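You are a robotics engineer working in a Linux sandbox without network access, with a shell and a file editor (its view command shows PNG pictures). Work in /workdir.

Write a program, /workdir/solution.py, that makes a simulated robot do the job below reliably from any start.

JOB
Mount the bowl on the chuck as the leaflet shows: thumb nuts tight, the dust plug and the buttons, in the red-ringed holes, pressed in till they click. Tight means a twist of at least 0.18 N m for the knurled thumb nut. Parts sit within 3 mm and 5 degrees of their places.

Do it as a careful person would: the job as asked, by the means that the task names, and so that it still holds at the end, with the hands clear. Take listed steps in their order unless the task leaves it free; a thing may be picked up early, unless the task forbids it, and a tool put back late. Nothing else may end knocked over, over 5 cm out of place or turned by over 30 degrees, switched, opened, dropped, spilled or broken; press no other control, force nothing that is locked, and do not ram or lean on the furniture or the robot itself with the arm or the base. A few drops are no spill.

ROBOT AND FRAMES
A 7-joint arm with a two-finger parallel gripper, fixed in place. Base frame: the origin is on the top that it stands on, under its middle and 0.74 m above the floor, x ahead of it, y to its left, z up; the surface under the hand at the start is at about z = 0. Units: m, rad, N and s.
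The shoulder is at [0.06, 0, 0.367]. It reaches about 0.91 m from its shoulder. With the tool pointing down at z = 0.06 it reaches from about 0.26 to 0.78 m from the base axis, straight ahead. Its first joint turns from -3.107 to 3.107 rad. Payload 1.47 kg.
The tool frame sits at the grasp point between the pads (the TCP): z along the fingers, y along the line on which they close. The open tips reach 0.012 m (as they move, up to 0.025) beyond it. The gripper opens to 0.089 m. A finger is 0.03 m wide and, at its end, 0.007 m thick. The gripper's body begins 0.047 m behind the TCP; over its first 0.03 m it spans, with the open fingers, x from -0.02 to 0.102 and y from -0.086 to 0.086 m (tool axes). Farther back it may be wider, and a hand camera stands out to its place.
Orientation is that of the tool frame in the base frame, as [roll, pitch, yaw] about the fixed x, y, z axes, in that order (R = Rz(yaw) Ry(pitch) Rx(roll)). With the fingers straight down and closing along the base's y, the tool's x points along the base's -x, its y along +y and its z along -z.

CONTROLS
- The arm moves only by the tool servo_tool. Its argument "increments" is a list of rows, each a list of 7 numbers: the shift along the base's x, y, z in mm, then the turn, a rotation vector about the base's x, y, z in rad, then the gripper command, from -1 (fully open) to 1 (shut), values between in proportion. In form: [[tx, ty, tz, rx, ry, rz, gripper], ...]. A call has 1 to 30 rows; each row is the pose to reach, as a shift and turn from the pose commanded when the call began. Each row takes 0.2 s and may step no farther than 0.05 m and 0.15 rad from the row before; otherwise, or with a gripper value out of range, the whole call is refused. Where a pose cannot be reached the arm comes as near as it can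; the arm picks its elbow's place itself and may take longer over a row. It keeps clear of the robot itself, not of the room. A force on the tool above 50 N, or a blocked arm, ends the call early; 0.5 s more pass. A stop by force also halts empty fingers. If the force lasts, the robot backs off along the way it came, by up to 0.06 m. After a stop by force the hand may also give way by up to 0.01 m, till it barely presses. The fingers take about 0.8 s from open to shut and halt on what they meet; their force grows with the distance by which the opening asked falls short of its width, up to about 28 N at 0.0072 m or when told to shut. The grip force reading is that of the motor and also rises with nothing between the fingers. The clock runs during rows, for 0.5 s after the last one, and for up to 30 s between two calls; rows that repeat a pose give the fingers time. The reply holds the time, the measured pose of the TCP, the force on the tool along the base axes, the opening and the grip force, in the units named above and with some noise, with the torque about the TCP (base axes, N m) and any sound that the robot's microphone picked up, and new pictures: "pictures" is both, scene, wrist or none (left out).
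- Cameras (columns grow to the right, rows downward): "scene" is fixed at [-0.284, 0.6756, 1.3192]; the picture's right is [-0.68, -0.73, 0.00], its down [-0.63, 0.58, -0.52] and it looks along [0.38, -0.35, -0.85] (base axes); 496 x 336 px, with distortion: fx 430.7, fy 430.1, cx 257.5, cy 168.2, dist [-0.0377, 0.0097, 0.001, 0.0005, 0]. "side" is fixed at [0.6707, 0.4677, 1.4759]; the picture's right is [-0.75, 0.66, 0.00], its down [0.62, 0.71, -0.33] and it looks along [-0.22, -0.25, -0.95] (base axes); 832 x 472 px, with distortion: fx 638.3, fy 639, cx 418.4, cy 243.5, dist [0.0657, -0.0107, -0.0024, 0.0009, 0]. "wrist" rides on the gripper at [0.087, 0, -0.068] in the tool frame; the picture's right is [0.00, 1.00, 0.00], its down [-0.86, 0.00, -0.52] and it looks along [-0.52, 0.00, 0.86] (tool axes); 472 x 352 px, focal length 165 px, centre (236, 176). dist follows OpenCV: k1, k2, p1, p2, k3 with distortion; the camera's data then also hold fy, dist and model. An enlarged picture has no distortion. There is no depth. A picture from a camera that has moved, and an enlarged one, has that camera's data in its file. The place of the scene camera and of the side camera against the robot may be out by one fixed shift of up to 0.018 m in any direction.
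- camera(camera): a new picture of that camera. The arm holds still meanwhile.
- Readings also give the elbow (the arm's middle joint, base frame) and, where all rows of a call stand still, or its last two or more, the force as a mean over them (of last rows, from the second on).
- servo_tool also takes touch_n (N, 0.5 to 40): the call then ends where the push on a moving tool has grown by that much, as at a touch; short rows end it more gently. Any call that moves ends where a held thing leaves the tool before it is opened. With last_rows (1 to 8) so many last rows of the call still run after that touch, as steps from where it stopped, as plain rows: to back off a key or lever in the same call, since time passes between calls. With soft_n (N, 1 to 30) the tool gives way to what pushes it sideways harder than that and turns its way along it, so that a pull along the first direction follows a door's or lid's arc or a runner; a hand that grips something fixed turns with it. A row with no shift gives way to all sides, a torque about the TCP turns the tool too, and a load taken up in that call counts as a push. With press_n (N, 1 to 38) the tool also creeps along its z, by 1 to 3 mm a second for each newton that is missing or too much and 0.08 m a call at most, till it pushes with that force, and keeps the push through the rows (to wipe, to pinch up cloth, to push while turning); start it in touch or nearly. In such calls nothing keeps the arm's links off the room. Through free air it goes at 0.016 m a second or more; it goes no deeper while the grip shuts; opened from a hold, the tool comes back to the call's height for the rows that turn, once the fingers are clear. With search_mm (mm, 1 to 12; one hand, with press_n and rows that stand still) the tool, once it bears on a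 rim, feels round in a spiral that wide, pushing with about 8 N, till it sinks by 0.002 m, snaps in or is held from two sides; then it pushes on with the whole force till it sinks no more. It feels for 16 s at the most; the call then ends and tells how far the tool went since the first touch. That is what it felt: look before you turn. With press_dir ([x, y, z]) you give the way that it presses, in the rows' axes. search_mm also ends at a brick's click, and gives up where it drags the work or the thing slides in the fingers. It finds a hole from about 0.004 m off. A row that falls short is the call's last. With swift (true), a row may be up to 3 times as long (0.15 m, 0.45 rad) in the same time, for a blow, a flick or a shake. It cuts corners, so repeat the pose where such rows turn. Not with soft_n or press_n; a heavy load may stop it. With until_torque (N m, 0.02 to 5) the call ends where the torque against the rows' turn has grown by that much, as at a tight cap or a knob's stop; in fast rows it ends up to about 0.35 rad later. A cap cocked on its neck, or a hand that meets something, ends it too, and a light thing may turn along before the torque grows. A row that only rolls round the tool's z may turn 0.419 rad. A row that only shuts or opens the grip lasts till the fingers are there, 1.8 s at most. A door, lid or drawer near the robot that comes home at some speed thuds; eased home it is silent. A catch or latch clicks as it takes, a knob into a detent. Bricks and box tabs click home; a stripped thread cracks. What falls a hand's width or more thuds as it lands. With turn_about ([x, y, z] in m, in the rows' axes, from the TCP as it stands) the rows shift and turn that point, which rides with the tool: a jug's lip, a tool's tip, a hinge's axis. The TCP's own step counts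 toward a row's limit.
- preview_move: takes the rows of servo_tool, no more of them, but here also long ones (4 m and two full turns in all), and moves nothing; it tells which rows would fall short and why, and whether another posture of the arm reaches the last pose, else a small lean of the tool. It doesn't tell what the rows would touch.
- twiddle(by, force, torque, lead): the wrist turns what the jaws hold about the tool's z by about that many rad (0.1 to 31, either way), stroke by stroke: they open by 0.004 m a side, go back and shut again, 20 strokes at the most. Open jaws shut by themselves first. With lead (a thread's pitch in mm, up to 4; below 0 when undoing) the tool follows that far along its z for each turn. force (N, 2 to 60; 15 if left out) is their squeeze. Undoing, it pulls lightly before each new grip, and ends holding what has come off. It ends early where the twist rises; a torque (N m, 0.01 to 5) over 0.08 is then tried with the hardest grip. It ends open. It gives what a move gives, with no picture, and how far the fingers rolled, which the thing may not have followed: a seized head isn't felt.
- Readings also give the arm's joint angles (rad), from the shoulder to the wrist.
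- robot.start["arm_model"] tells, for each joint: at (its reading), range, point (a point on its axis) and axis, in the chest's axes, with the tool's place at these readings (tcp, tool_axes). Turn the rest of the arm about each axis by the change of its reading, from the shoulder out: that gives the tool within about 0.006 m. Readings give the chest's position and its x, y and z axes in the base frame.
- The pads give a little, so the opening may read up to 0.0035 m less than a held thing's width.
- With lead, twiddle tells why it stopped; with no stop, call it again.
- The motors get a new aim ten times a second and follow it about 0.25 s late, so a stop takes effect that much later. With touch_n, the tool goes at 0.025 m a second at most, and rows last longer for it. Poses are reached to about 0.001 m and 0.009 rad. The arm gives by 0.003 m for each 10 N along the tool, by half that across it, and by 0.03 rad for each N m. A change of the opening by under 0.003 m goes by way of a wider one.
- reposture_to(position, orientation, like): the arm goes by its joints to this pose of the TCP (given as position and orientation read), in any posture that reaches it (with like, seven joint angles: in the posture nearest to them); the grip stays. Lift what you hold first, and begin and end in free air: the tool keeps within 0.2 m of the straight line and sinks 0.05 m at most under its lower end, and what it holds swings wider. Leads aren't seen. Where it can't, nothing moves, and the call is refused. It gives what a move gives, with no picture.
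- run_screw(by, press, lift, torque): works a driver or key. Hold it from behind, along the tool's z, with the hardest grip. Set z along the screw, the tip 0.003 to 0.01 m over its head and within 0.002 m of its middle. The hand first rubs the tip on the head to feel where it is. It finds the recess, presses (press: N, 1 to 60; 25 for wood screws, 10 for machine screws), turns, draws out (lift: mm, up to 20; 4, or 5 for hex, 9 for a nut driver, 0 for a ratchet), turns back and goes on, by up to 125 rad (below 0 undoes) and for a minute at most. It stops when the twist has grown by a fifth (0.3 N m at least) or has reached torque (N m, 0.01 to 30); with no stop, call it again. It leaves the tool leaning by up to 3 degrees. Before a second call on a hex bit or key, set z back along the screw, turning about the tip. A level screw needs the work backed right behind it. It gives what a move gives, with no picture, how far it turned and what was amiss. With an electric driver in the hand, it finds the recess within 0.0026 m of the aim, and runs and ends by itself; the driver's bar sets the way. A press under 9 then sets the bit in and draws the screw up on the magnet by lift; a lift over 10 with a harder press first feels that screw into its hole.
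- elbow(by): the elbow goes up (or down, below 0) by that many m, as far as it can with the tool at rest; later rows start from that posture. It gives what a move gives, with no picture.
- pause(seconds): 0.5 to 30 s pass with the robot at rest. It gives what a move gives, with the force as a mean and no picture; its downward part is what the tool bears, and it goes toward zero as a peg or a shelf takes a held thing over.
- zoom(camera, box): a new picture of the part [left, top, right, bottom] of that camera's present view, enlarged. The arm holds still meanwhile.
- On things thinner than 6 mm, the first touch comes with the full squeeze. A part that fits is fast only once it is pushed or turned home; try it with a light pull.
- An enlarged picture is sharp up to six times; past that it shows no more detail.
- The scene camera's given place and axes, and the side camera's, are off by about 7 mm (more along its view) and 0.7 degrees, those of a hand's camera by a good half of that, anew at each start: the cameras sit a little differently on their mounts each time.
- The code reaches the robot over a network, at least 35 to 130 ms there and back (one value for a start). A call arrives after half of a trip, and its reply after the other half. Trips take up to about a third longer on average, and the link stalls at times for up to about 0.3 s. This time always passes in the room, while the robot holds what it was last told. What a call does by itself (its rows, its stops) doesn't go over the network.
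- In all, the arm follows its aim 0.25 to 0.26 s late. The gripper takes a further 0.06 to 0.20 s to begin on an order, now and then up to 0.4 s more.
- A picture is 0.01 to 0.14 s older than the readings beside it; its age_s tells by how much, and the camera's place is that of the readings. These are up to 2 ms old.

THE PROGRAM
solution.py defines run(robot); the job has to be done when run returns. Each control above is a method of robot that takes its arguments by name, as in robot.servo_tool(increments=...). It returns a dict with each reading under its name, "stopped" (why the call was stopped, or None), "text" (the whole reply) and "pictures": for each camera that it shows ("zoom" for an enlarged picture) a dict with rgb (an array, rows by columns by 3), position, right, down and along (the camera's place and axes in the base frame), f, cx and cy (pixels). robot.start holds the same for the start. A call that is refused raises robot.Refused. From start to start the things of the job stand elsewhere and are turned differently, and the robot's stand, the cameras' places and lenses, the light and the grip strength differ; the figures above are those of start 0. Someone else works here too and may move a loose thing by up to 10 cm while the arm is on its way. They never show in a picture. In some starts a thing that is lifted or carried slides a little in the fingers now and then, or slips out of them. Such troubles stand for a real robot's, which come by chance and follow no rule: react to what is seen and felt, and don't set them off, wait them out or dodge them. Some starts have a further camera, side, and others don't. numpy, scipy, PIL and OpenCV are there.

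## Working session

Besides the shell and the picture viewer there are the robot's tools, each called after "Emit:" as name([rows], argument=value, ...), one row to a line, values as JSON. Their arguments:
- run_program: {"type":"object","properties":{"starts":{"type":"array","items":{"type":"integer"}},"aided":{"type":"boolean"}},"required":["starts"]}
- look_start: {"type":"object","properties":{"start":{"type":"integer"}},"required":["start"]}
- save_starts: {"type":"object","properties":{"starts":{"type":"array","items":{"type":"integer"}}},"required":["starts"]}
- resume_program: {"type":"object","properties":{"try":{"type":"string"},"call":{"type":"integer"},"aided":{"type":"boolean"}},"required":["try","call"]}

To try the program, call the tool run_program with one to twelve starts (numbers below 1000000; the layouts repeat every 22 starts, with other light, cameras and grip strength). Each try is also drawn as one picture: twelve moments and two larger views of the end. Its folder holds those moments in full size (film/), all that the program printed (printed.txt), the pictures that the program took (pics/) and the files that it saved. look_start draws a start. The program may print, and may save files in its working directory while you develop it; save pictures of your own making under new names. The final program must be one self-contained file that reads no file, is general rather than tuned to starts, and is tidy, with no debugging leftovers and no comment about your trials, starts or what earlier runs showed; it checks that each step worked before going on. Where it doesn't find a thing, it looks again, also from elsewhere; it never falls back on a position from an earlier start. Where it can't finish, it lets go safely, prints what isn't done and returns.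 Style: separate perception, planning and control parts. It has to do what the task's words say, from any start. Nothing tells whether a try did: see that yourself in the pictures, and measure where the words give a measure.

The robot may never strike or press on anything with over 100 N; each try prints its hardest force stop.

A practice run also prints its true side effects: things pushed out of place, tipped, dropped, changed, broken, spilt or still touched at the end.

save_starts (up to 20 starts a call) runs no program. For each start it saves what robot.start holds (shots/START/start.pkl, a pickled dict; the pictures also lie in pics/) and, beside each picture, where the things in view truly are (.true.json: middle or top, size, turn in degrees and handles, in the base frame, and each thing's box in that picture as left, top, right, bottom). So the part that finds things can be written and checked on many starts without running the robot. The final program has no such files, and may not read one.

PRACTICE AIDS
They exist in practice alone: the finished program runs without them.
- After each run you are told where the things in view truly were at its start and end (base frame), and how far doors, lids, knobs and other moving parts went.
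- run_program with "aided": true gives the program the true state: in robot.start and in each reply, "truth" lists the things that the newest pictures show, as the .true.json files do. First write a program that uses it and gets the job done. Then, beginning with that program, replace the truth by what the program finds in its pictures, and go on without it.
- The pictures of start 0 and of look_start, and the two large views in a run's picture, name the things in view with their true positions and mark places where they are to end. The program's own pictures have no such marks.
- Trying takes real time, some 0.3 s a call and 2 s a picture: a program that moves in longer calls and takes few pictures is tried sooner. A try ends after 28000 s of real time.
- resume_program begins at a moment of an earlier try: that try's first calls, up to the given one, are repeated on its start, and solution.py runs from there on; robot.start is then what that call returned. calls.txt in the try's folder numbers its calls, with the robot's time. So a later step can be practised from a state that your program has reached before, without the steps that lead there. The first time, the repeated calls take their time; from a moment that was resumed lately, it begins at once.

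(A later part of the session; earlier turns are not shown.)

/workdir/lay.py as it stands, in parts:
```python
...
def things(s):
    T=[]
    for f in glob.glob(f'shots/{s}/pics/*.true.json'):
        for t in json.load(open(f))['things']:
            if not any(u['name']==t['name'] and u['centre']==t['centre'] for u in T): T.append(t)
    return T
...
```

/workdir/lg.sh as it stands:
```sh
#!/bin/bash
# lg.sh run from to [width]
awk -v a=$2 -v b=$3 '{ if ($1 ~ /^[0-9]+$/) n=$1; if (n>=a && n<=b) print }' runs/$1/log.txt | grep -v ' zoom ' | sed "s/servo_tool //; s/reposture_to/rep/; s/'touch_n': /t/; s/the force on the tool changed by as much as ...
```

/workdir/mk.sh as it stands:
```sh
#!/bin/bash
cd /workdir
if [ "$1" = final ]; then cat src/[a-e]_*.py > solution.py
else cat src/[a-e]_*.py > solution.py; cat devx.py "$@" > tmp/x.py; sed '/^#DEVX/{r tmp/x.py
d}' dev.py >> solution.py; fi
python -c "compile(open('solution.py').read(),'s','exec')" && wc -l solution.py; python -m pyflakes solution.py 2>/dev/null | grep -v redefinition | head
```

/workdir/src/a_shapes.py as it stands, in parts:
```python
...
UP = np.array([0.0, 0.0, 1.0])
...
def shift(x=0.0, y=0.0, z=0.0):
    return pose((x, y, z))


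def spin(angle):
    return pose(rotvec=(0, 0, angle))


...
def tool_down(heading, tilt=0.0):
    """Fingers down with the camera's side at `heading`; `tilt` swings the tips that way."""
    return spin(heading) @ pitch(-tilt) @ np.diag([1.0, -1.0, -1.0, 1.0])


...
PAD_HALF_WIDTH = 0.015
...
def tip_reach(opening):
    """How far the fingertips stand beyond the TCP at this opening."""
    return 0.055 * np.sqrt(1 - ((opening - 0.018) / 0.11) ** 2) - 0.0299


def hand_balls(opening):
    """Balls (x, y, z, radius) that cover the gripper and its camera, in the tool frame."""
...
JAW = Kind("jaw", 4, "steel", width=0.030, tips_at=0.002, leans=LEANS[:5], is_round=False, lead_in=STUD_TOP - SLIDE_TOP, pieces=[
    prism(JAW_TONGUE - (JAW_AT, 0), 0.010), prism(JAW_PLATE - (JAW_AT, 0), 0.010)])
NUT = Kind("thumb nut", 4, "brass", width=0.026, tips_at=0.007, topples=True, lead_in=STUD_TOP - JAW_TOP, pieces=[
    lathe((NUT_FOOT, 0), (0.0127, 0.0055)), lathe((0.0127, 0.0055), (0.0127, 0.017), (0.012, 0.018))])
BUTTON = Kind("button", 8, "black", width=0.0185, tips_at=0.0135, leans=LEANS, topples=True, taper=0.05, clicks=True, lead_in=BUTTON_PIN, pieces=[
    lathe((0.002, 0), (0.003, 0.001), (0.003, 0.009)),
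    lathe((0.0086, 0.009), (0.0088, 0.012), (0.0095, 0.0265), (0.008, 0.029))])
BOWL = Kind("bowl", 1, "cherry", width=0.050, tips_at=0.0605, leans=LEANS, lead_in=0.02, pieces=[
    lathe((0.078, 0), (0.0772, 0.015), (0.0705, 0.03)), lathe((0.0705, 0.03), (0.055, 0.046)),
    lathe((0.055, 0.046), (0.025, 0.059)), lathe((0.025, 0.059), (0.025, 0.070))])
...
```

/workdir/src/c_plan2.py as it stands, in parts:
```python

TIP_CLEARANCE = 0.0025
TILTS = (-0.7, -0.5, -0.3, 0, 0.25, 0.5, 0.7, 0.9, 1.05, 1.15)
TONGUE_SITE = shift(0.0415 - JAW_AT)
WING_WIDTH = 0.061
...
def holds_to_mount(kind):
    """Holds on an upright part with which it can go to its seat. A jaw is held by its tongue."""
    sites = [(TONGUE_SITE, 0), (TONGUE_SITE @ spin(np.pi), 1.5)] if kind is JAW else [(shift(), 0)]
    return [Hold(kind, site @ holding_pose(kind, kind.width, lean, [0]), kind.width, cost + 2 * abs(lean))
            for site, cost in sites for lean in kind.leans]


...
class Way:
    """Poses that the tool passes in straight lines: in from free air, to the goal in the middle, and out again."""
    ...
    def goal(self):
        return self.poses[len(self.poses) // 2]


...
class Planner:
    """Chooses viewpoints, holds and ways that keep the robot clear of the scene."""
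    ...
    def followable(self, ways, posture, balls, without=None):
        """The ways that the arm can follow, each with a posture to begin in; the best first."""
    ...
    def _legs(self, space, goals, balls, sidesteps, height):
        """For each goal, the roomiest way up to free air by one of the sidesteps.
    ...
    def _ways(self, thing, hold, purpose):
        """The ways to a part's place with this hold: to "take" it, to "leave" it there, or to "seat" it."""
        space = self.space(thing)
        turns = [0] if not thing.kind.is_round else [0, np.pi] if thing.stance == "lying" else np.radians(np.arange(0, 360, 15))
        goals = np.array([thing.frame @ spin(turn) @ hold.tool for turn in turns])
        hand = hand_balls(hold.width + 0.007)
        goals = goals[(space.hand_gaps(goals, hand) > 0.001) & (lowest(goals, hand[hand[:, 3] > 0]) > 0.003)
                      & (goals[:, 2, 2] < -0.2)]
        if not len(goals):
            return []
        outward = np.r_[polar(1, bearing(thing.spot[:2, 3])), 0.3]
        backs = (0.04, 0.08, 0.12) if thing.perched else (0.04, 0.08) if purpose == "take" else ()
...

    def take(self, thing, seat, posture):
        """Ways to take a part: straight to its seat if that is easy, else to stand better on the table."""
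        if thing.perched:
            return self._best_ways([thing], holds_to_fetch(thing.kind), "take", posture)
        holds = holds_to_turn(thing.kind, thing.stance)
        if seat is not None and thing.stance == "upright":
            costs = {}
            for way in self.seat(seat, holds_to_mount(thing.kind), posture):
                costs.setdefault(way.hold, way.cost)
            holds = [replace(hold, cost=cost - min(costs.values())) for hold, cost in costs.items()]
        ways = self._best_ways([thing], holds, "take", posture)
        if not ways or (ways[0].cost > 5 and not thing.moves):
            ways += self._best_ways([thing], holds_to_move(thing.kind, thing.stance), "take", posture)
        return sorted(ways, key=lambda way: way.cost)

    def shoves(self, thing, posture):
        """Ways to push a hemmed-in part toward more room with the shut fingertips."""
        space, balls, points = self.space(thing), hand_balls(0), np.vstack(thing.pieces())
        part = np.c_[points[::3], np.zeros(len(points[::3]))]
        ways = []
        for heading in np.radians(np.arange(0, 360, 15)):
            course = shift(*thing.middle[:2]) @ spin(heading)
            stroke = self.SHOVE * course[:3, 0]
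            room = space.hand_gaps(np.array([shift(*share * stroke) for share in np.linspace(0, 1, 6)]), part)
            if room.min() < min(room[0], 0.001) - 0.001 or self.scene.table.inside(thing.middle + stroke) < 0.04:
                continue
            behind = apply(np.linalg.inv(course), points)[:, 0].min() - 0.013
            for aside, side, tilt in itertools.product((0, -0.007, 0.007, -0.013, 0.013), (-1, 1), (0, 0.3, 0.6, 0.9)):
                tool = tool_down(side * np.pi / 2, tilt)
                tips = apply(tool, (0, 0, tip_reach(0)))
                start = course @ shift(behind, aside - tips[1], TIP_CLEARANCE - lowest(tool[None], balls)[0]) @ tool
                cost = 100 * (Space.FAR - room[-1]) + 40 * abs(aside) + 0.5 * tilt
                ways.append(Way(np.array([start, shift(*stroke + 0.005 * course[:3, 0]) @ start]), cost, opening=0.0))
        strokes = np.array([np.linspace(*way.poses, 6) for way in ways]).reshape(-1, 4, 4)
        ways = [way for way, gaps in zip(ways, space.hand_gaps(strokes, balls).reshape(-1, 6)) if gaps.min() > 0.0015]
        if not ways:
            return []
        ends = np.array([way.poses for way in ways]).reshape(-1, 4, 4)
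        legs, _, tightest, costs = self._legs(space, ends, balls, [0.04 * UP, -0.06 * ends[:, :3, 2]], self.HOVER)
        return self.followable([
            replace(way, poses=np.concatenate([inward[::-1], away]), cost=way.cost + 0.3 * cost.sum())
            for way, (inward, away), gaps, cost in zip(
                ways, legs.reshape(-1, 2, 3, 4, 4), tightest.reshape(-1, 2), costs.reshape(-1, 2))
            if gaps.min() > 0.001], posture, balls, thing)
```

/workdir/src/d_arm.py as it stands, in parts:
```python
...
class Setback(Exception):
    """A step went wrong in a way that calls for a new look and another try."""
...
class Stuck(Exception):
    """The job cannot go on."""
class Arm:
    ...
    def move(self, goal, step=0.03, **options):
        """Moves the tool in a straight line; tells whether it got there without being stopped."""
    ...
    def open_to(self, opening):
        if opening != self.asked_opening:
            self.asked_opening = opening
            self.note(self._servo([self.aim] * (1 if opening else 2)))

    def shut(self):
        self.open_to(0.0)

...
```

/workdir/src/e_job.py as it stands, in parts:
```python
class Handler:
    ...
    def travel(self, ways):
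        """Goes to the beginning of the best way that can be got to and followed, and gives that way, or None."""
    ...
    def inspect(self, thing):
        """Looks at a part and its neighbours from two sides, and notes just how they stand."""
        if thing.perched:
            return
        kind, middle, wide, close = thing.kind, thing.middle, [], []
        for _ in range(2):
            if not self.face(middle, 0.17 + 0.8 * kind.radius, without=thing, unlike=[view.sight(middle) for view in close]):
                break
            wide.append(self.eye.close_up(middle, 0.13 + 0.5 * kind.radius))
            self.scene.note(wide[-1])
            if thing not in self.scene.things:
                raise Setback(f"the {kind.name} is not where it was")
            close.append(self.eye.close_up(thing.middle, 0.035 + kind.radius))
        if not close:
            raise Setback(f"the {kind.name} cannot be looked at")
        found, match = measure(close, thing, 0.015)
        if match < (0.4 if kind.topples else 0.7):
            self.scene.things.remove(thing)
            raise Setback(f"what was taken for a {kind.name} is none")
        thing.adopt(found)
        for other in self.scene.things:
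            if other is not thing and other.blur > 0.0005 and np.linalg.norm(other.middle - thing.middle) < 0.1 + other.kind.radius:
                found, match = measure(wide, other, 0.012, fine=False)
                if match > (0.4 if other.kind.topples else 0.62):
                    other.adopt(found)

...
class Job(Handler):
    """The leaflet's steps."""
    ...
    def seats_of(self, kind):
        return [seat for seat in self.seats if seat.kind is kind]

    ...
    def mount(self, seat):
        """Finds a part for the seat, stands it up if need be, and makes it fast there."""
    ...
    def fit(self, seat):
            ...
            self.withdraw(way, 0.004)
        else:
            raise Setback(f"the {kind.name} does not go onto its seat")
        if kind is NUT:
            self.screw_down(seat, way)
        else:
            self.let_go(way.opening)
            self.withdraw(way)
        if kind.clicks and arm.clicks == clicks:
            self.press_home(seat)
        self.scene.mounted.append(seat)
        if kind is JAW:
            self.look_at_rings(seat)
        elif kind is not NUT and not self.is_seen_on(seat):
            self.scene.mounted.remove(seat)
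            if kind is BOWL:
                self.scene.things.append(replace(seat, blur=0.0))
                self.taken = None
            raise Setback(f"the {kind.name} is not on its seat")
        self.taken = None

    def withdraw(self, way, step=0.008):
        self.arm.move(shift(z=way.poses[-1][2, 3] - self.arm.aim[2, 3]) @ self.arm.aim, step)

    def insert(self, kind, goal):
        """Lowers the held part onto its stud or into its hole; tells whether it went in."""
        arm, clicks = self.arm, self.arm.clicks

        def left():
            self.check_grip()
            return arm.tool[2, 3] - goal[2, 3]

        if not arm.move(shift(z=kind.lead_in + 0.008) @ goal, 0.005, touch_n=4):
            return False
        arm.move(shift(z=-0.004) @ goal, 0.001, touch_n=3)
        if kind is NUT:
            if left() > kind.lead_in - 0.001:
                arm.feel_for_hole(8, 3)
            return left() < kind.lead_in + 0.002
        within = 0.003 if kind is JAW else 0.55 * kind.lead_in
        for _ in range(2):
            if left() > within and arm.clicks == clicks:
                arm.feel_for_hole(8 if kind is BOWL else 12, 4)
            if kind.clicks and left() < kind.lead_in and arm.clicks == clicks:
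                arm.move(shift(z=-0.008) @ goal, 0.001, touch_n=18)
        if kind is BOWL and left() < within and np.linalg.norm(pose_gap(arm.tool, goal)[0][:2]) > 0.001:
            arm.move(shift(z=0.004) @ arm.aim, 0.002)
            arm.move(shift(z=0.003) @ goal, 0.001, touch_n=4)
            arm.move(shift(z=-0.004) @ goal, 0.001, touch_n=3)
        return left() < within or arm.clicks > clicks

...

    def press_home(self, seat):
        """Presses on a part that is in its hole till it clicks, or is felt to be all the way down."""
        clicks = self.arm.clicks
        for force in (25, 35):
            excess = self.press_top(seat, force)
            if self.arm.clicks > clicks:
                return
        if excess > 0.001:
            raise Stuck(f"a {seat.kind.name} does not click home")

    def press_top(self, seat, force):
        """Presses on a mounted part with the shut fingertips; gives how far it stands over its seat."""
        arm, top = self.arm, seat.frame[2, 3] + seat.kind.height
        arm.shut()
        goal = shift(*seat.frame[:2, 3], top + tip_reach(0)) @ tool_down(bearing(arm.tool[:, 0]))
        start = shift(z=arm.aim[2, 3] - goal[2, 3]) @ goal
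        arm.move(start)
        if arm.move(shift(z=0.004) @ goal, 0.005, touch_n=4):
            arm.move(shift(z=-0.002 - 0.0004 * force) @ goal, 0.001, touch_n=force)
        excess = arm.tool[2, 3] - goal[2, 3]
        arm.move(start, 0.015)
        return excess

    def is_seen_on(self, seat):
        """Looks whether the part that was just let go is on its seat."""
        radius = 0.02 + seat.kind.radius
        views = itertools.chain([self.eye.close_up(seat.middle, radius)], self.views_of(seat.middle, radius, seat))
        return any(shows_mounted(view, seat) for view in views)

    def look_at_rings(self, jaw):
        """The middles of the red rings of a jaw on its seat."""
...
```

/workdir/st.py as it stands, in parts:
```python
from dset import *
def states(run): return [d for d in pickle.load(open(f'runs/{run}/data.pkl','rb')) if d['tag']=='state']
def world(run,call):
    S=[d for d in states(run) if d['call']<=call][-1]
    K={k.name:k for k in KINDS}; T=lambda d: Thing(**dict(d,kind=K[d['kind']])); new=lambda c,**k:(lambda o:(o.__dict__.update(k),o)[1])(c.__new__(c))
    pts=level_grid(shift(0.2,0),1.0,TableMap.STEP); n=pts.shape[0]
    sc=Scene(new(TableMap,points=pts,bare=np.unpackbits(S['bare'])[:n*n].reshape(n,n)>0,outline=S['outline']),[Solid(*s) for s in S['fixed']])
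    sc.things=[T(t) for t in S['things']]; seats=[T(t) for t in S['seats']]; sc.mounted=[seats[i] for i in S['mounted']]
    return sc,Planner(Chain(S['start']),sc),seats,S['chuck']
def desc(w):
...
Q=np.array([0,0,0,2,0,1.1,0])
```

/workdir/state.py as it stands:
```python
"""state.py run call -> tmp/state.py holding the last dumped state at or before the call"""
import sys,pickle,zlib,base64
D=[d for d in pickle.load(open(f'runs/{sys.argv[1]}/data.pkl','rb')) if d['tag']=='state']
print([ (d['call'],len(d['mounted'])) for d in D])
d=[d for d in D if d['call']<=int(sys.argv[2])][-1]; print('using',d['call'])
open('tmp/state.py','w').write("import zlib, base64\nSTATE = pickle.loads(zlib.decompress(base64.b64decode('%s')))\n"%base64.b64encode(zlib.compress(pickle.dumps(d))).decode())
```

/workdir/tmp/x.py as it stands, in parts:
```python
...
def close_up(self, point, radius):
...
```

Emit:
resume_program(try="035_start3", call=354, aided=true)

```text
start 3: the program ran to its end; ended at 1437 s after 241 calls; force stops 0; side effects: none; picture: runs/036_start3/film.png
truly, at the start (base frame, m): bowl jaw middle [0.124, 0.266, 0.005], turned -33.0 degrees; bowl jaw middle [0.157, 0.489, 0.005], turned -171.0 degrees; bowl jaw middle [0.395, 0.338, 0.005], turned 30.0 degrees; bowl jaw middle [0.462, 0.566, 0.005], turned 128.0 degrees; upturned cherry bowl middle [0.535, -0.318, 0.035], turned -5.0 degrees; red dust plug middle [0.402, -0.126, 0.02], turned 25.0 degrees; knurled thumb nut middle [0.35, -0.272, 0.009], turned 42.0 degrees; rubber button middle [0.334, -0.357, 0.015], turned -179.0 degrees; knurled thumb nut middle [0.536, -0.013, 0.009], turned -108.0 degrees; rubber button middle [0.294, -0.417, 0.015], turned 134.0 degrees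; rubber button middle [0.493, -0.145, 0.015], turned 124.0 degrees; knurled thumb nut middle [0.411, -0.268, 0.009], turned -133.0 degrees; rubber button middle [0.486, 0.06, 0.015], turned 127.0 degrees; knurled thumb nut middle [0.614, -0.156, 0.009], turned 139.0 degrees; rubber button middle [0.37, -0.362, 0.015], turned 77.0 degrees; peg board middle [0.235, -0.23, 0.009], turned -90.0 degrees
truly, at the end (base frame, m): bowl jaw middle [0.33, 0.139, 0.093], turned 1.0 degrees; bowl jaw middle [0.261, 0.071, 0.093], turned 90.0 degrees; bowl jaw middle [0.399, 0.07, 0.093], turned -89.0 degrees; bowl jaw middle [0.329, 0.001, 0.093], turned 180.0 degrees; upturned cherry bowl middle [0.535, -0.318, 0.035], turned -5.0 degrees; red dust plug middle [0.33, 0.07, 0.088], turned 100.0 degrees; knurled thumb nut middle [0.33, 0.116, 0.107], turned 54.0 degrees; rubber button middle [0.296, 0.153, 0.104], turned -89.0 degrees; rubber button middle [0.412, 0.105, 0.104], turned -99.0 degrees; knurled thumb nut middle [0.376, 0.07, 0.107], turned 3.0 degrees; rubber button middle [0.295, -0.012, 0.104], turned -166.0 degrees; rubber button middle [0.413, 0.037, 0.104], turned 139.0 degrees; knurled thumb nut middle [0.284, 0.07, 0.107], turned 9.0 degrees; rubber button middle [0.247, 0.036, 0.104], turned -90.0 degrees; rubber button middle [0.413, 0.017, 0.031], turned 81.0 degrees; knurled thumb nut middle [0.33, 0.024, 0.107], turned 89.0 degrees
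button off (0, 0) lean 0.00
   above [ 0.1 -0.1 12.6]  tilt 1 d [ 1.1  0.7 12.5]
   trimmed [ 0.1 -0.7 11.4]  tilt 1 d [ 0.1  0.7 11.5]
   push 3 [-0.   0.   7.4]  tilt 1 d [0.1 0.7 7.5]
   push 8 [-0.3 -0.4  4.4]  tilt 1 d [0.1 0.7 4.5]
   push 14 [ 0.2 -0.3 -0. ] click tilt 1 d [0.1 0.7 0.5]
   after tilt 1 d [0.1 0.7 0.5]
[35] setback: the button is not where it was button upright [ 0.1118 -0.203 ]
button off (0.0008, 0) lean 0.35
   above [-3.7  0.2 10.7]  tilt 0 d [ 0.3  0.2 11.5]
   trimmed [-2.7  0.4 11. ]  tilt 0 d [ 1.3  0.2 11.5]
   push 3 [-1.1  0.3  6.7]  tilt 3 d [0.3 0.2 6.5]
   push 8 [-0.5  0.2  5.1]  tilt 3 d [0.3 0.2 4.5]
   push 14 [1.6 0.3 0.9] click tilt 4 d [1.3 0.2 0.5]
   after tilt 4 d [0.3 0.2 0.5]
button off (0, 0.0008) lean 0.35
   above [-4.3  1.  10.7]  tilt 2 d [-0.6 -0.5 11.5]
   trimmed [-3.6  0.2 11.3]  tilt 2 d [ 0.4  0.5 11.5]
   push 3 [-2.4 -0.   6.6]  tilt 2 d [0.4 0.5 7.5]
   push 8 [-1.4  0.3  4.3]  tilt 1 d [0.4 0.5 4.5]
   push 14 [1.1 0.7 0.4] click tilt 2 d [0.4 0.5 0.5]
   after tilt 2 d [0.4 0.5 0.5]
button off (0.0016, 0) lean 0.00
   above [ 0.8  1.1 11.7]  tilt 0 d [ 0.9  1.4 12.5]
   trimmed [ 2.1  0.6 11.7]  tilt 0 d [ 0.9  2.4 11.5]
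   push 3 [ 2.2 -0.7  8.5]  tilt 0 d [-0.1  2.4  8.5]
   push 8 [ 2.1 -0.4  8.1]  tilt 0 d [-0.1  2.4  8.5]
   push 14 [1.5 0.4 0.4] click tilt 5 d [0.9 1.4 0.5]
   after tilt 5 d [0.9 1.4 0.5]
button off (0, 0.0016) lean 0.35
   above [-5.   1.3 10.9]  tilt 1 d [-0.3 -2.  12.5]
   trimmed [-3.7  1.7 11.3]  tilt 1 d [ 1.7 -2.  11.5]
   push 3 [-2.1  2.9  8.8]  tilt 1 d [ 2.7 -3.   8.5]
   push 8 [-1.7  2.5  8.6]  tilt 1 d [ 2.7 -2.   8.5]
   push 14 [0.7 0.7 0.5] click tilt 4 d [ 0.7 -1.   0.5]
   after tilt 3 d [ 0.7 -1.   0.5]
button off (-0.0025, 0) lean 0.35
   above [-6.2 -0.  10.2]  tilt 1 d [-2.1 -0.6 11.5]
   trimmed [-6.2 -0.  10.2]  tilt 1 d [-2.1 -0.6 11.5]
   push 3 [-4.2 -0.2  6.1]  tilt 3 d [-1.1 -0.6  7.5]
   push 8 [-3.1  0.   3.2]  tilt 3 d [-1.1 -0.6  4.5]
   push 14 [-1.2 -0.2 -0.5] click tilt 3 d [-1.1 -0.6  0.5]
   after tilt 3 d [-1.1 -0.6  0.5]
button off (0, -0.0025) lean 0.20
   above [-3.3 -3.  13. ]  tilt 1 d [-0.3  2.9 13.5]
   trimmed [-2.1 -2.6 11.7]  tilt 1 d [ 0.7  2.9 12.5]
   push 3 [-1.5 -2.2  8.3]  tilt 1 d [-0.3  1.9  8.5]
   push 8 [-0.4 -0.7  7.5]  tilt 2 d [0.7 0.9 7.5]
   push 14 [ 1.2 -0.4  0.3] click tilt 2 d [ 0.7 -0.1  0.5]
   after tilt 1 d [ 0.7 -0.1  0.5]
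[240] done
calls 241 real 319s cpu 33s
```

```bash
cd /workdir && cat > tmp/e2.py <<'EOF'

OFFS = [(.0016, 0), (.0016, 0), (-.0025, 0), (.0025, 0), (0, .002), (.0015, .0015), (0, 0)]
def tilt_now(job, p):
    job.eye.close_up(p, .04)
    T = [t for t in CUR['truth'] if 'button' in t['name'] and np.linalg.norm(np.array(t['centre'][:2]) - p[:2]) < .008]
    return 'tilt %s d %s' % (T[0]['tilt'], np.round(1e3 * (np.array(T[0]['centre']) - p), 1)) if T else '?'
def insert(self, kind, goal):
    arm = self.arm; off = OFFS.pop(0); p = (goal @ np.linalg.inv(self.hold.tool) @ shift(z=.0145))[:3, 3]; c0 = arm.clicks
    aim = shift(*(goal[:3, :2] @ off)[:2]) @ goal
    def show(tag): print('  ', tag, np.round(1e3 * (arm.tool - goal)[:3, 3], 1), 'F %.0f' % arm.force, 'click' * (arm.clicks - c0), tilt_now(self, p))
    print('button off', off, 'lean %.2f' % np.arccos(min(1, -goal[2, 2])))
    arm.move(shift(z=.014) @ aim, .005, touch_n=4); show('above')
    arm.move(shift(z=.002) @ aim, .001, touch_n=20); show('half')
    arm.move(shift(z=.003) @ arm.aim, .001); show('eased')
    arm.open_to(.0265); show('open')
    arm.robot.pause(seconds=1); show('wait')
    if len(OFFS) % 2:
        arm.move(shift(z=arm.tool[2, 3] - goal[2, 3]) @ goal, .001); arm.shut(); show('regrip')
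        arm.move(shift(z=-.008) @ goal, .001, touch_n=18); show('push')
    return True
Job.insert = insert
def main(job):
    for seat in job.seats_of(BUTTON)[:7]:
        job.mount(seat); print('   after', tilt_now(job, seat.middle))
EOF
./mk.sh tmp/state.py tmp/e2.py
```

```text
2238 solution.py
```

Emit:
resume_program(try="035_start3", call=354, aided=true)

```text
start 3: the program ran to its end; ended at 1401 s after 201 calls; force stops 0; side effects: none; picture: runs/037_start3/film.png
truly, at the start (base frame, m): bowl jaw middle [0.124, 0.266, 0.005], turned -33.0 degrees; bowl jaw middle [0.157, 0.489, 0.005], turned -171.0 degrees; bowl jaw middle [0.395, 0.338, 0.005], turned 30.0 degrees; bowl jaw middle [0.462, 0.566, 0.005], turned 128.0 degrees; upturned cherry bowl middle [0.535, -0.318, 0.035], turned -5.0 degrees; red dust plug middle [0.402, -0.126, 0.02], turned 25.0 degrees; knurled thumb nut middle [0.35, -0.272, 0.009], turned 42.0 degrees; rubber button middle [0.334, -0.357, 0.015], turned -179.0 degrees; knurled thumb nut middle [0.536, -0.013, 0.009], turned -108.0 degrees; rubber button middle [0.294, -0.417, 0.015], turned 134.0 degrees; rubber button middle [0.493, -0.145, 0.015], turned 124.0 degrees; knurled thumb nut middle [0.411, -0.268, 0.009], turned -133.0 degrees; rubber button middle [0.486, 0.06, 0.015], turned 127.0 degrees; knurled thumb nut middle [0.614, -0.156, 0.009], turned 139.0 degrees; rubber button middle [0.37, -0.362, 0.015], turned 77.0 degrees; peg board middle [0.235, -0.23, 0.009], turned -90.0 degrees
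truly, at the end (base frame, m): bowl jaw middle [0.33, 0.139, 0.093], turned 1.0 degrees; bowl jaw middle [0.261, 0.071, 0.093], turned 90.0 degrees; bowl jaw middle [0.399, 0.07, 0.093], turned -89.0 degrees; bowl jaw middle [0.329, 0.001, 0.093], turned 180.0 degrees; upturned cherry bowl middle [0.535, -0.318, 0.035], turned -5.0 degrees; red dust plug middle [0.33, 0.07, 0.088], turned 100.0 degrees; knurled thumb nut middle [0.33, 0.116, 0.107], turned 54.0 degrees; rubber button middle [0.295, 0.152, 0.104], turned -31.0 degrees; rubber button middle [0.412, 0.105, 0.104], turned -100.0 degrees; knurled thumb nut middle [0.376, 0.07, 0.107], turned 3.0 degrees; rubber button middle [0.294, -0.417, 0.015], turned 134.0 degrees; rubber button middle [0.413, 0.037, 0.104], turned 153.0 degrees; knurled thumb nut middle [0.284, 0.07, 0.107], turned 9.0 degrees; rubber button middle [0.072, -0.336, 0.015], turned 165.0 degrees; knurled thumb nut middle [0.33, 0.024, 0.107], turned 89.0 degrees; rubber button middle [0.364, 0.152, 0.104], turned -173.0 degrees
button off (0.0016, 0) lean 0.00
   above [-0.2  1.8 14.3] F 1  tilt 0 d [ 0.1  2.7 14.5]
   half [0.1 0.8 4.6] F 8  tilt 3 d [0.1 0.7 4.5]
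   eased [0.  0.8 4.6] F 3  tilt 3 d [0.1 0.7 4.5]
   open [0.4 1.8 5.6] F 1  tilt 3 d [0.1 0.7 4.5]
   wait [0.4 1.8 5.6] F 1  tilt 3 d [0.1 0.7 4.5]
   after tilt 0 d [0.1 0.7 0.5]
[43] setback: the button is not where it was button upright [ 0.1118 -0.203 ]
button off (0.0016, 0) lean 0.35
   above [ 1.6  0.  13.8] F 2  tilt 1 d [ 1.3  0.2 13.5]
   half [1.8 0.2 4.4] F 8  tilt 5 d [1.3 0.2 4.5]
   eased [1.8 0.2 4.4] F 0  tilt 4 d [1.3 0.2 4.5]
   open [1.8 0.2 4.4] F 0  tilt 4 d [1.3 0.2 4.5]
   wait [1.8 0.2 4.4] F 0  tilt 4 d [1.3 0.2 4.5]
   regrip [ 0.7 -0.1  4.2] F 1  tilt 5 d [1.3 0.2 4.5]
   push [0.5 0.2 0.3] F 1 click tilt 5 d [1.3 0.2 0.5]
   after tilt 5 d [0.3 0.2 0.5]
button off (-0.0025, 0) lean 0.35
   above [-2.2 -1.5 13. ] F 1  ?
   half [-1.6 -0.3  4.8] F 7  ?
   eased [-1.5 -0.3  4.8] F 1  ?
   open [-1.6 -0.3  4.7] F 1  ?
   wait [-1.6 -0.3  4.7] F 1  ?
   after ?
button off (0.0025, 0) lean 0.00
   above [-2.9  1.2 13.6] F 1  tilt 1 d [-3.1  0.4 13.5]
   half [-0.2  1.4  6.7] F 11  tilt 1 d [-0.1  1.4  6.5]
   eased [-0.3  1.1  5.3] F 4  tilt 4 d [-0.1  0.4  5.5]
   open [-1.9  1.2  5.2] F 1  tilt 5 d [-1.1  0.4  5.5]
   wait [-1.9  1.2  5.2] F 1  tilt 5 d [-1.1  0.4  5.5]
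   regrip [-1.1 -0.   4.9] F 2  tilt 6 d [-1.1  0.4  5.5]
   push [ 0.4  0.6 -0.6] F 4 click tilt 3 d [-0.1  0.4  0.5]
   after tilt 4 d [-0.1  0.4  0.5]
button off (0, 0.002) lean 0.35
   above [ 0.6 -1.7 14.2] F 1  ?
   half [ 0.4 -1.   4.8] F 7  ?
   eased [ 0.4 -1.   4.7] F 4  ?
   open [ 0.3 -1.   4.7] F 1  ?
   wait [ 0.3 -1.   4.7] F 1  ?
[200] STUCK a button does not click home ['button (4)', 'bowl (1)']
calls 201 real 268s cpu 25s
```

```bash
cd /workdir && ./lg.sh 037_start3 22 32 200; echo; ./lg.sh 037_start3 186 201 200; grep "top excess" runs/037_start3/log.txt | tr '\n' ';'
```

```text
23 1169s (4,[0.0,0.0,3.0],1.0) -> [0.4131,0.0371,0.1326] F [-0.1,-2.6,-0.8] w 18.1 g28  
25 1170s (1,[0.0,0.0,0.0],0.4) -> [0.4135,0.0381,0.1336] F [-0.4,-0.45,-0.29] w 26.0 g0  
27 1172s pause {'seconds': 1} -> [0.4135,0.0381,0.1336] F [0.23,0.14,-0.09] w 26.0 g0  
29 1173s (1,[0.0,0.0,0.0],0.22) -> [0.4135,0.0381,0.1335] F [-0.07,0.18,-0.21] w 34.2 g0  
30 1175s (6,[0.0,0.0,40.0],0.22) -> [0.4134,0.0371,0.1743] F [0.0,0.4,0.1] w 34.2 g0  
31 1176s (2,[0.0,0.0,0.0],1.0) -> [0.4134,0.0372,0.1742] F [-0.01,0.19,-0.22] w 0.0 g21  
32 1177s (1,[0.2,-1.5,0.0],1.0) -> [0.4135,0.0358,0.174] F [-0.2,1.0,0.8] w 0.0 g22  

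186 1382s (4,[0.0,0.0,3.0],1.0) -> [0.2498,0.105,0.1365] F [-0.5,3.7,-0.9] w 18.9 g28  
188 1384s (1,[0.0,0.0,0.0],0.4) -> [0.2497,0.105,0.1365] F [0.02,-0.06,0.21] w 25.8 g0  
190 1386s pause {'seconds': 1} -> [0.2497,0.105,0.1365] F [-0.25,0.19,0.0] w 25.8 g0  
192 1387s (1,[0.0,0.0,0.0],0.22) -> [0.2497,0.105,0.1365] F [0.22,0.2,0.08] w 33.8 g0  
193 1389s (6,[0.0,0.0,40.0],0.22) -> [0.2514,0.1047,0.1764] F [0.4,-0.9,-0.4] w 33.8 g0  
194 1390s (2,[0.0,0.0,0.0],1.0) -> [0.2512,0.1046,0.1767] F [-0.06,-0.03,0.01] w 0.0 g21  
195 1392s (3,[-2.1,0.7,0.0],1.0) -> [0.2489,0.1051,0.1762] F [-0.4,-0.1,0.1] w 0.0 g21  
196 1394s (7,[0.0,0.0,-30.4],1.0,{t4}) -> [0.2479,0.1056,0.1472] F [0.2,0.3,0.3] w 0.0 g22 row 7: the force on the tool changed by as much as was asked; th 
197 1395s (2,[0.4,-0.6,29.6],1.0) -> [0.2492,0.1062,0.1767] F [-0.9,-0.3,-0.4] w 0.0 g21  
   top excess 4.8 button 25
198 1396s (1,[0.0,0.0,0.0],1.0) -> [0.2496,0.1062,0.1768] F [-0.2,0.2,-0.1] w 0.0 g21  
199 1398s (7,[0.0,0.0,-30.4],1.0,{t4}) -> [0.2485,0.1045,0.1465] F [0.0,-0.6,0.1] w 0.0 g21 row 7: the force on the tool changed by as much as was asked; th 
200 1399s (3,[-0.2,0.5,30.3],1.0) -> [0.249,0.1046,0.1773] F [-0.9,0.8,-0.3] w 0.0 g21  
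   top excess 4.1 button 35
!! STUCK a button does not click home ['button (4)','bowl (1)']
201 1401s (7,[0.0,0.0,122.7],1.0) -> [0.2497,0.1041,0.3015] F [0.3,-0.4,0.1] w 0.0 g22  
   top excess 4.8 button 25;   top excess 0.0 button 35;   top excess 0.1 button 25;   top excess 4.8 button 25;   top excess 4.1 button 35;
```

```bash
cd /workdir && python - <<'EOF'
p='/workdir/src/e_job.py'; s=open(p).read()
s=s.replace("        if arm.move(shift(z=0.004) @ goal, 0.005, touch_n=4):\n            arm.move(shift(z=-0.002 - 0.0004","        if arm.move(shift(z=0.004 + seat.kind.clicks * seat.kind.lead_in) @ goal, 0.005, touch_n=4):\n            arm.move(shift(z=-0.002 - 0.0004")
open(p,'w').write(s)
EOF
cat > tmp/e2.py <<'EOF'

OFFS = [(.0025, 0), (.002, 0), (-.0025, 0), (.0025, 0), (0, .002), (.002, .001), (.002, 0)]
def tilt_now(job, p):
    job.eye.close_up(p, .04)
    T = [t for t in CUR['truth'] if 'button' in t['name'] and np.linalg.norm(np.array(t['centre'][:2]) - p[:2]) < .008]
    return 'tilt %s d %s' % (T[0]['tilt'], np.round(1e3 * (np.array(T[0]['centre']) - p), 1)) if T else '?'
def insert(self, kind, goal):
    arm = self.arm; off = OFFS.pop(0); c0 = arm.clicks
    aim = shift(*(goal[:3, :2] @ off)[:2]) @ goal
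    arm.move(shift(z=.014) @ aim, .005, touch_n=4)
    arm.move(shift(z=-.008) @ aim, .001, touch_n=18)
    print('button off', off, 'lean %.2f' % np.arccos(min(1, -goal[2, 2])), np.round(1e3 * (arm.tool - goal)[:3, 3], 1), 'click' * (arm.clicks - c0))
    return True
Job.insert = insert
def main(job):
    for seat in job.seats_of(BUTTON)[:7]:
        job.mount(seat); t = tilt_now(job, seat.middle); print('   after', t)
        if t == '?': continue
        job.travel(job.planner.seat(seat, holds_to_mount(BUTTON)[:1], job.arm.posture))
        for f in (12, 30):
            e = job.press_top(seat, f); print('   pressed', f, '%.1f' % (1e3 * e), tilt_now(job, seat.middle))
EOF
./mk.sh tmp/state.py tmp/e2.py
```

```text
2235 solution.py
```

Emit:
resume_program(try="035_start3", call=354, aided=true)

```text
start 3: the program ran to its end; ended at 1257 s after 75 calls; force stops 0; side effects: none; picture: runs/038_start3/film.png
truly, at the start (base frame, m): bowl jaw middle [0.124, 0.266, 0.005], turned -33.0 degrees; bowl jaw middle [0.157, 0.489, 0.005], turned -171.0 degrees; bowl jaw middle [0.395, 0.338, 0.005], turned 30.0 degrees; bowl jaw middle [0.462, 0.566, 0.005], turned 128.0 degrees; upturned cherry bowl middle [0.535, -0.318, 0.035], turned -5.0 degrees; red dust plug middle [0.402, -0.126, 0.02], turned 25.0 degrees; knurled thumb nut middle [0.35, -0.272, 0.009], turned 42.0 degrees; rubber button middle [0.334, -0.357, 0.015], turned -179.0 degrees; knurled thumb nut middle [0.536, -0.013, 0.009], turned -108.0 degrees; rubber button middle [0.294, -0.417, 0.015], turned 134.0 degrees; rubber button middle [0.493, -0.145, 0.015], turned 124.0 degrees; knurled thumb nut middle [0.411, -0.268, 0.009], turned -133.0 degrees; rubber button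 middle [0.486, 0.06, 0.015], turned 127.0 degrees; knurled thumb nut middle [0.614, -0.156, 0.009], turned 139.0 degrees; rubber button middle [0.37, -0.362, 0.015], turned 77.0 degrees; peg board middle [0.235, -0.23, 0.009], turned -90.0 degrees
truly, at the end (base frame, m): bowl jaw middle [0.33, 0.139, 0.093], turned 1.0 degrees; bowl jaw middle [0.261, 0.071, 0.093], turned 90.0 degrees; bowl jaw middle [0.399, 0.07, 0.093], turned -89.0 degrees; bowl jaw middle [0.329, 0.001, 0.093], turned 180.0 degrees; upturned cherry bowl middle [0.535, -0.318, 0.035], turned -5.0 degrees; red dust plug middle [0.33, 0.07, 0.088], turned 100.0 degrees; knurled thumb nut middle [0.33, 0.116, 0.107], turned 54.0 degrees; rubber button middle [0.334, -0.357, 0.015], turned -179.0 degrees; rubber button middle [0.419, 0.107, 0.108], turned -96.0 degrees; knurled thumb nut middle [0.376, 0.07, 0.107], turned 3.0 degrees; rubber button middle [0.294, -0.417, 0.015], turned 134.0 degrees; rubber button middle [0.413, 0.037, 0.104], turned 153.0 degrees; knurled thumb nut middle [0.284, 0.07, 0.107], turned 9.0 degrees; rubber button middle [0.072, -0.336, 0.015], turned 165.0 degrees; knurled thumb nut middle [0.33, 0.024, 0.107], turned 89.0 degrees; rubber button middle [0.08, -0.216, 0.015], turned 82.0 degrees
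button off (0.0025, 0) lean 0.00 [-0.4  0.9  0.2] click
   after tilt 3 d [0.1 0.7 0.5]
   pressed 12 0.6 tilt 1 d [0.1 0.7 0.5]
   pressed 30 0.2 tilt 0 d [0.1 0.7 0.5]
[41] setback: the button is not where it was button upright [ 0.1118 -0.203 ]
button off (0.002, 0) lean 0.35 [5.2 0.8 5.9] 
[74] STUCK a button does not click home ['button (7)', 'bowl (1)']
calls 75 real 149s cpu 10s
```

```bash
cd /workdir && python - <<'EOF'
p='/workdir/src/c_plan2.py'; s=open(p).read()
old='''    def take(self, thing, seat, posture):
'''
new='''    def presses(self, seat, posture):
        """Ways to press on the top of a mounted part with the shut fingertips, flat if that can be."""
        space, balls, ways = self.space(seat), hand_balls(0), []
        for lean in seat.kind.leans:
            tips = tool_down(0, lean) @ shift(np.sign(lean) * PAD_HALF_WIDTH, 0, -tip_reach(0))
            goals = np.array([seat.frame @ shift(z=seat.kind.height) @ spin(turn) @ tips for turn in ALL_ROUND])
            legs, _, tightest, costs = self._legs(space, goals, balls, [0.02 * UP], self.HOVER_ON_CHUCK)
            ways += [Way(leg[[2, 0, 2]], cost + 15 * abs(lean), opening=0.0)
                     for leg, gap, cost in zip(legs, tightest, costs) if gap > 0.003]
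        return self.followable(ways, posture, balls, seat)

    def take(self, thing, seat, posture):
'''
s=s.replace(old,new)
s=s.replace("TIP_CLEARANCE = 0.0025\n","TIP_CLEARANCE = 0.0025\nALL_ROUND = np.radians(np.arange(0, 360, 15))\n")
s=s.replace('if thing.stance == "lying" else np.radians(np.arange(0, 360, 15))','if thing.stance == "lying" else ALL_ROUND')
s=s.replace("for heading in np.radians(np.arange(0, 360, 15)):","for heading in ALL_ROUND:")
open(p,'w').write(s)

p='/workdir/src/e_job.py'; s=open(p).read()
old=s[s.index("        if kind.clicks and arm.clicks == clicks:\n            self.press_home(seat)"):s.index("    def withdraw(")]
new='''        self.scene.mounted.append(seat)
        if kind is JAW:
            self.look_at_rings(seat)
        elif kind is not NUT and not self.is_seen_on(seat):
            self.scene.mounted.remove(seat)
            if kind is BOWL:
                self.scene.things.append(replace(seat, blur=0.0))
                self.taken = None
            raise Setback(f"the {kind.name} is not on its seat")
        self.taken = None
        if kind.clicks:
            self.press_home(seat, clicks)

'''
s=s.replace(old,new)
old=s[s.index("        within = 0.003 if kind is JAW else"):s.index("        for _ in range(2):\n            if left() > within")]
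new=old+'''        if kind.clicks and left() < kind.lead_in - 0.0015 and arm.clicks == clicks:
            arm.move(shift(z=-0.004) @ goal, 0.001, touch_n=11)
'''
s=s.replace(old,new)
old=s[s.index("    def press_home("):s.index("    def is_seen_on(")]
new='''    def press_home(self, seat, clicks):
        """Presses a part in its hole down flat, till there is one more click or it is felt to be all the way in."""
        for force in (25, 35):
            excess = self.press_top(seat, force)
            if self.arm.clicks > clicks:
                return
        if excess > 0.001:
            self.scene.mounted.remove(seat)
            raise Stuck(f"a {seat.kind.name} does not click home")

    def press_top(self, seat, force):
        """Presses on a mounted part with the shut fingertips; gives how far it stands over its seat."""
        arm, way = self.arm, self.travel(self.planner.presses(seat, self.arm.posture))
        if way is None:
            raise Stuck(f"the top of a {seat.kind.name} cannot be reached")
        if arm.move(shift(z=0.004 + seat.kind.clicks * seat.kind.lead_in / 2) @ way.goal, 0.005, touch_n=4):
            arm.move(shift(z=-0.002 - 0.0004 * force) @ way.goal, 0.001, touch_n=force)
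        excess = arm.tool[2, 3] - way.goal[2, 3]
        self.withdraw(way, 0.015)
        return excess

'''
s=s.replace(old,new)
open(p,'w').write(s)
EOF
cat > t50.py <<'EOF'
from st import *
for run in ('035_start33','035_start38','035_start24','035_start36','035_start22'):
    sc,pl,seats,C=world(run,10000); out=[]; t0=time.time()
    for i,s in enumerate(seats[:-1]):
        if s.kind is JAW: continue
        sc.mounted=seats[:i+1]; w=pl.presses(s,Q)
        out.append('%s %.2f/%.1f'%(s.kind.name[0],np.arccos(min(1,-w[0].goal[2,2])),w[0].cost) if w else 'NONE')
    print(run,C[:2,3],out,'%.1fs'%(time.time()-t0))
EOF
python t50.py
cat > tmp/e2.py <<'EOF'

OFFS = [(.0025, 0), (.002, 0), (0, 0), (.003, 0), (0, 0), (-.002, .002), (.001, 0)]
def tilt_now(job, p):
    job.eye.close_up(p, .04)
    T = [t for t in CUR['truth'] if 'button' in t['name'] and np.linalg.norm(np.array(t['centre'][:2]) - p[:2]) < .008]
    return 'tilt %s d %s' % (T[0]['tilt'], np.round(1e3 * (np.array(T[0]['centre']) - p), 1)) if T else '?'
_i2 = Job.insert
def insert(self, kind, goal):
    off = OFFS.pop(0) if OFFS else (0, 0); n = N[0]; ok = _i2(self, kind, shift(*(goal[:3, :2] @ off)[:2]) @ goal)
    print('button off', off, 'lean %.2f' % np.arccos(min(1, -goal[2, 2])), np.round(1e3 * (self.arm.tool - goal)[:3, 3], 1), N[0] - n, ok); return ok
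Job.insert = insert
_ph = Job.press_home
def press_home(self, seat, clicks):
    print('   before', tilt_now(self, seat.middle), self.arm.clicks - clicks); _ph(self, seat, clicks); print('   after', tilt_now(self, seat.middle))
Job.press_home = press_home
_pr = Planner.presses
def presses(self, seat, posture):
    ways = _pr(self, seat, posture); lean = (0, .2, 0, .35, 0, .35, 0)[len(self.scene.mounted) - 10]
    print('   press lean', lean); return [w for w in ways if abs(np.arccos(min(1, -w.goal[2, 2])) - lean) < .03]
Planner.presses = presses
def main(job):
    for seat in job.seats_of(BUTTON)[:7]: job.mount(seat)
EOF
./mk.sh tmp/state.py tmp/e2.py
```

```text
035_start33 [0.2543 0.212 ] ['d 0.00/0.6', 't 0.00/1.7', 't 0.00/1.6', 't 0.00/1.7', 't 0.00/2.4', 'b 0.00/0.9', 'b 0.00/0.3', 'b 0.00/0.3', 'b 0.00/0.4', 'b 0.00/0.5', 'b 0.00/0.9', 'b 0.00/2.1', 'b 0.00/2.1'] 5.2s
035_start38 [ 0.2799 -0.0302] ['d 0.00/1.8', 't 0.00/2.5', 't 0.00/1.9', 't 0.00/3.0', 't 0.00/3.2', 'b 0.00/1.9', 'b 0.00/0.6', 'b 0.00/0.3', 'b 0.00/0.3', 'b 0.00/0.9', 'b 0.00/2.2', 'b 0.00/2.2', 'b 0.00/1.9'] 4.5s
035_start24 [ 0.28   -0.1801] ['d 0.00/0.6', 't 0.00/1.5', 't 0.00/2.1', 't 0.00/2.3', 't 0.00/1.6', 'b 0.00/0.3', 'b 0.00/0.3', 'b 0.00/0.7', 'b 0.00/2.1', 'b 0.00/2.1', 'b 0.00/1.1', 'b 0.00/0.4', 'b 0.00/0.4'] 4.7s
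035_start36 [0.33 0.33] ['d 0.00/0.4', 't 0.00/1.5', 't 0.00/1.5', 't 0.00/1.6', 't 0.00/1.6', 'b 0.00/0.4', 'b 0.00/0.3', 'b 0.00/0.3', 'b 0.00/0.3', 'b 0.00/0.4', 'b 0.00/0.4', 'b 0.00/0.4', 'b 0.00/0.4'] 5.8s
035_start22 [0.33   0.0697] ['d 0.00/0.6', 't 0.00/1.9', 't 0.00/1.5', 't 0.00/1.6', 't 0.00/2.4', 'b 0.00/1.2', 'b 0.00/0.3', 'b 0.00/0.2', 'b 0.00/0.2', 'b 0.00/0.3', 'b 0.00/0.6', 'b 0.00/2.1', 'b 0.00/2.2'] 4.2s
2248 solution.py
```

Emit:
resume_program(try="035_start3", call=354, aided=true)

```text
start 3: the program ran to its end; ended at 1507 s after 243 calls; force stops 0; side effects: none; picture: runs/039_start3/film.png
truly, at the start (base frame, m): bowl jaw middle [0.124, 0.266, 0.005], turned -33.0 degrees; bowl jaw middle [0.157, 0.489, 0.005], turned -171.0 degrees; bowl jaw middle [0.395, 0.338, 0.005], turned 30.0 degrees; bowl jaw middle [0.462, 0.566, 0.005], turned 128.0 degrees; upturned cherry bowl middle [0.535, -0.318, 0.035], turned -5.0 degrees; red dust plug middle [0.402, -0.126, 0.02], turned 25.0 degrees; knurled thumb nut middle [0.35, -0.272, 0.009], turned 42.0 degrees; rubber button middle [0.334, -0.357, 0.015], turned -179.0 degrees; knurled thumb nut middle [0.536, -0.013, 0.009], turned -108.0 degrees; rubber button middle [0.294, -0.417, 0.015], turned 134.0 degrees; rubber button middle [0.493, -0.145, 0.015], turned 124.0 degrees; knurled thumb nut middle [0.411, -0.268, 0.009], turned -133.0 degrees; rubber button middle [0.486, 0.06, 0.015], turned 127.0 degrees; knurled thumb nut middle [0.614, -0.156, 0.009], turned 139.0 degrees; rubber button middle [0.37, -0.362, 0.015], turned 77.0 degrees; peg board middle [0.235, -0.23, 0.009], turned -90.0 degrees
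truly, at the end (base frame, m): bowl jaw middle [0.33, 0.139, 0.093], turned 1.0 degrees; bowl jaw middle [0.261, 0.071, 0.093], turned 90.0 degrees; bowl jaw middle [0.399, 0.07, 0.093], turned -89.0 degrees; bowl jaw middle [0.329, 0.001, 0.093], turned 180.0 degrees; upturned cherry bowl middle [0.535, -0.318, 0.035], turned -5.0 degrees; red dust plug middle [0.33, 0.07, 0.088], turned 100.0 degrees; knurled thumb nut middle [0.33, 0.116, 0.107], turned 54.0 degrees; rubber button middle [0.296, 0.152, 0.104], turned -90.0 degrees; rubber button middle [0.412, 0.105, 0.104], turned 141.0 degrees; knurled thumb nut middle [0.376, 0.07, 0.107], turned 3.0 degrees; rubber button middle [0.295, -0.012, 0.104], turned -166.0 degrees; rubber button middle [0.413, 0.037, 0.104], turned 169.0 degrees; knurled thumb nut middle [0.284, 0.07, 0.107], turned 9.0 degrees; rubber button middle [0.248, 0.036, 0.104], turned -89.0 degrees; rubber button middle [0.413, 0.017, 0.031], turned 81.0 degrees; knurled thumb nut middle [0.33, 0.024, 0.107], turned 89.0 degrees
button off (0.0025, 0) lean 0.00 [-0.   0.1 -0.1] 4 True
   before tilt 1 d [0.1 0.7 0.5] 1
   press lean 0
   after tilt 1 d [0.1 0.7 0.5]
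[36] setback: the button is not where it was button upright [ 0.1118 -0.203 ]
button off (0.002, 0) lean 0.20 [ 2.5 -0.1  0.4] 4 True
   before tilt 5 d [0.3 0.2 0.5] 1
   press lean 0.2
   after tilt 4 d [0.3 0.2 0.5]
button off (0, 0) lean 0.35 [ 0.2 -0.1  0.1] 3 True
   before ? 1
   press lean 0
   after ?
button off (0.003, 0) lean 0.00 [-0.1 -0.1  0. ] 3 True
   before tilt 1 d [0.9 0.4 0.5] 1
   press lean 0.35
   after tilt 1 d [0.9 0.4 0.5]
button off (0, 0) lean 0.35 [-0.6  0.5  0. ] 4 True
   before ? 1
   press lean 0
   after ?
button off (-0.002, 0.002) lean 0.35 [-0.3 -1.3 -0.3] 4 True
   before tilt 1 d [-0.1 -0.6  0.5] 1
   press lean 0.35
   after tilt 1 d [-0.1 -0.6  0.5]
button off (0.001, 0) lean 0.20 [ 1.3 -0.  -0.3] 3 True
   before tilt 1 d [ 0.7 -0.1  0.5] 1
   press lean 0
   after tilt 0 d [ 0.7 -0.1  0.5]
[242] done
calls 243 real 457s cpu 35s
```

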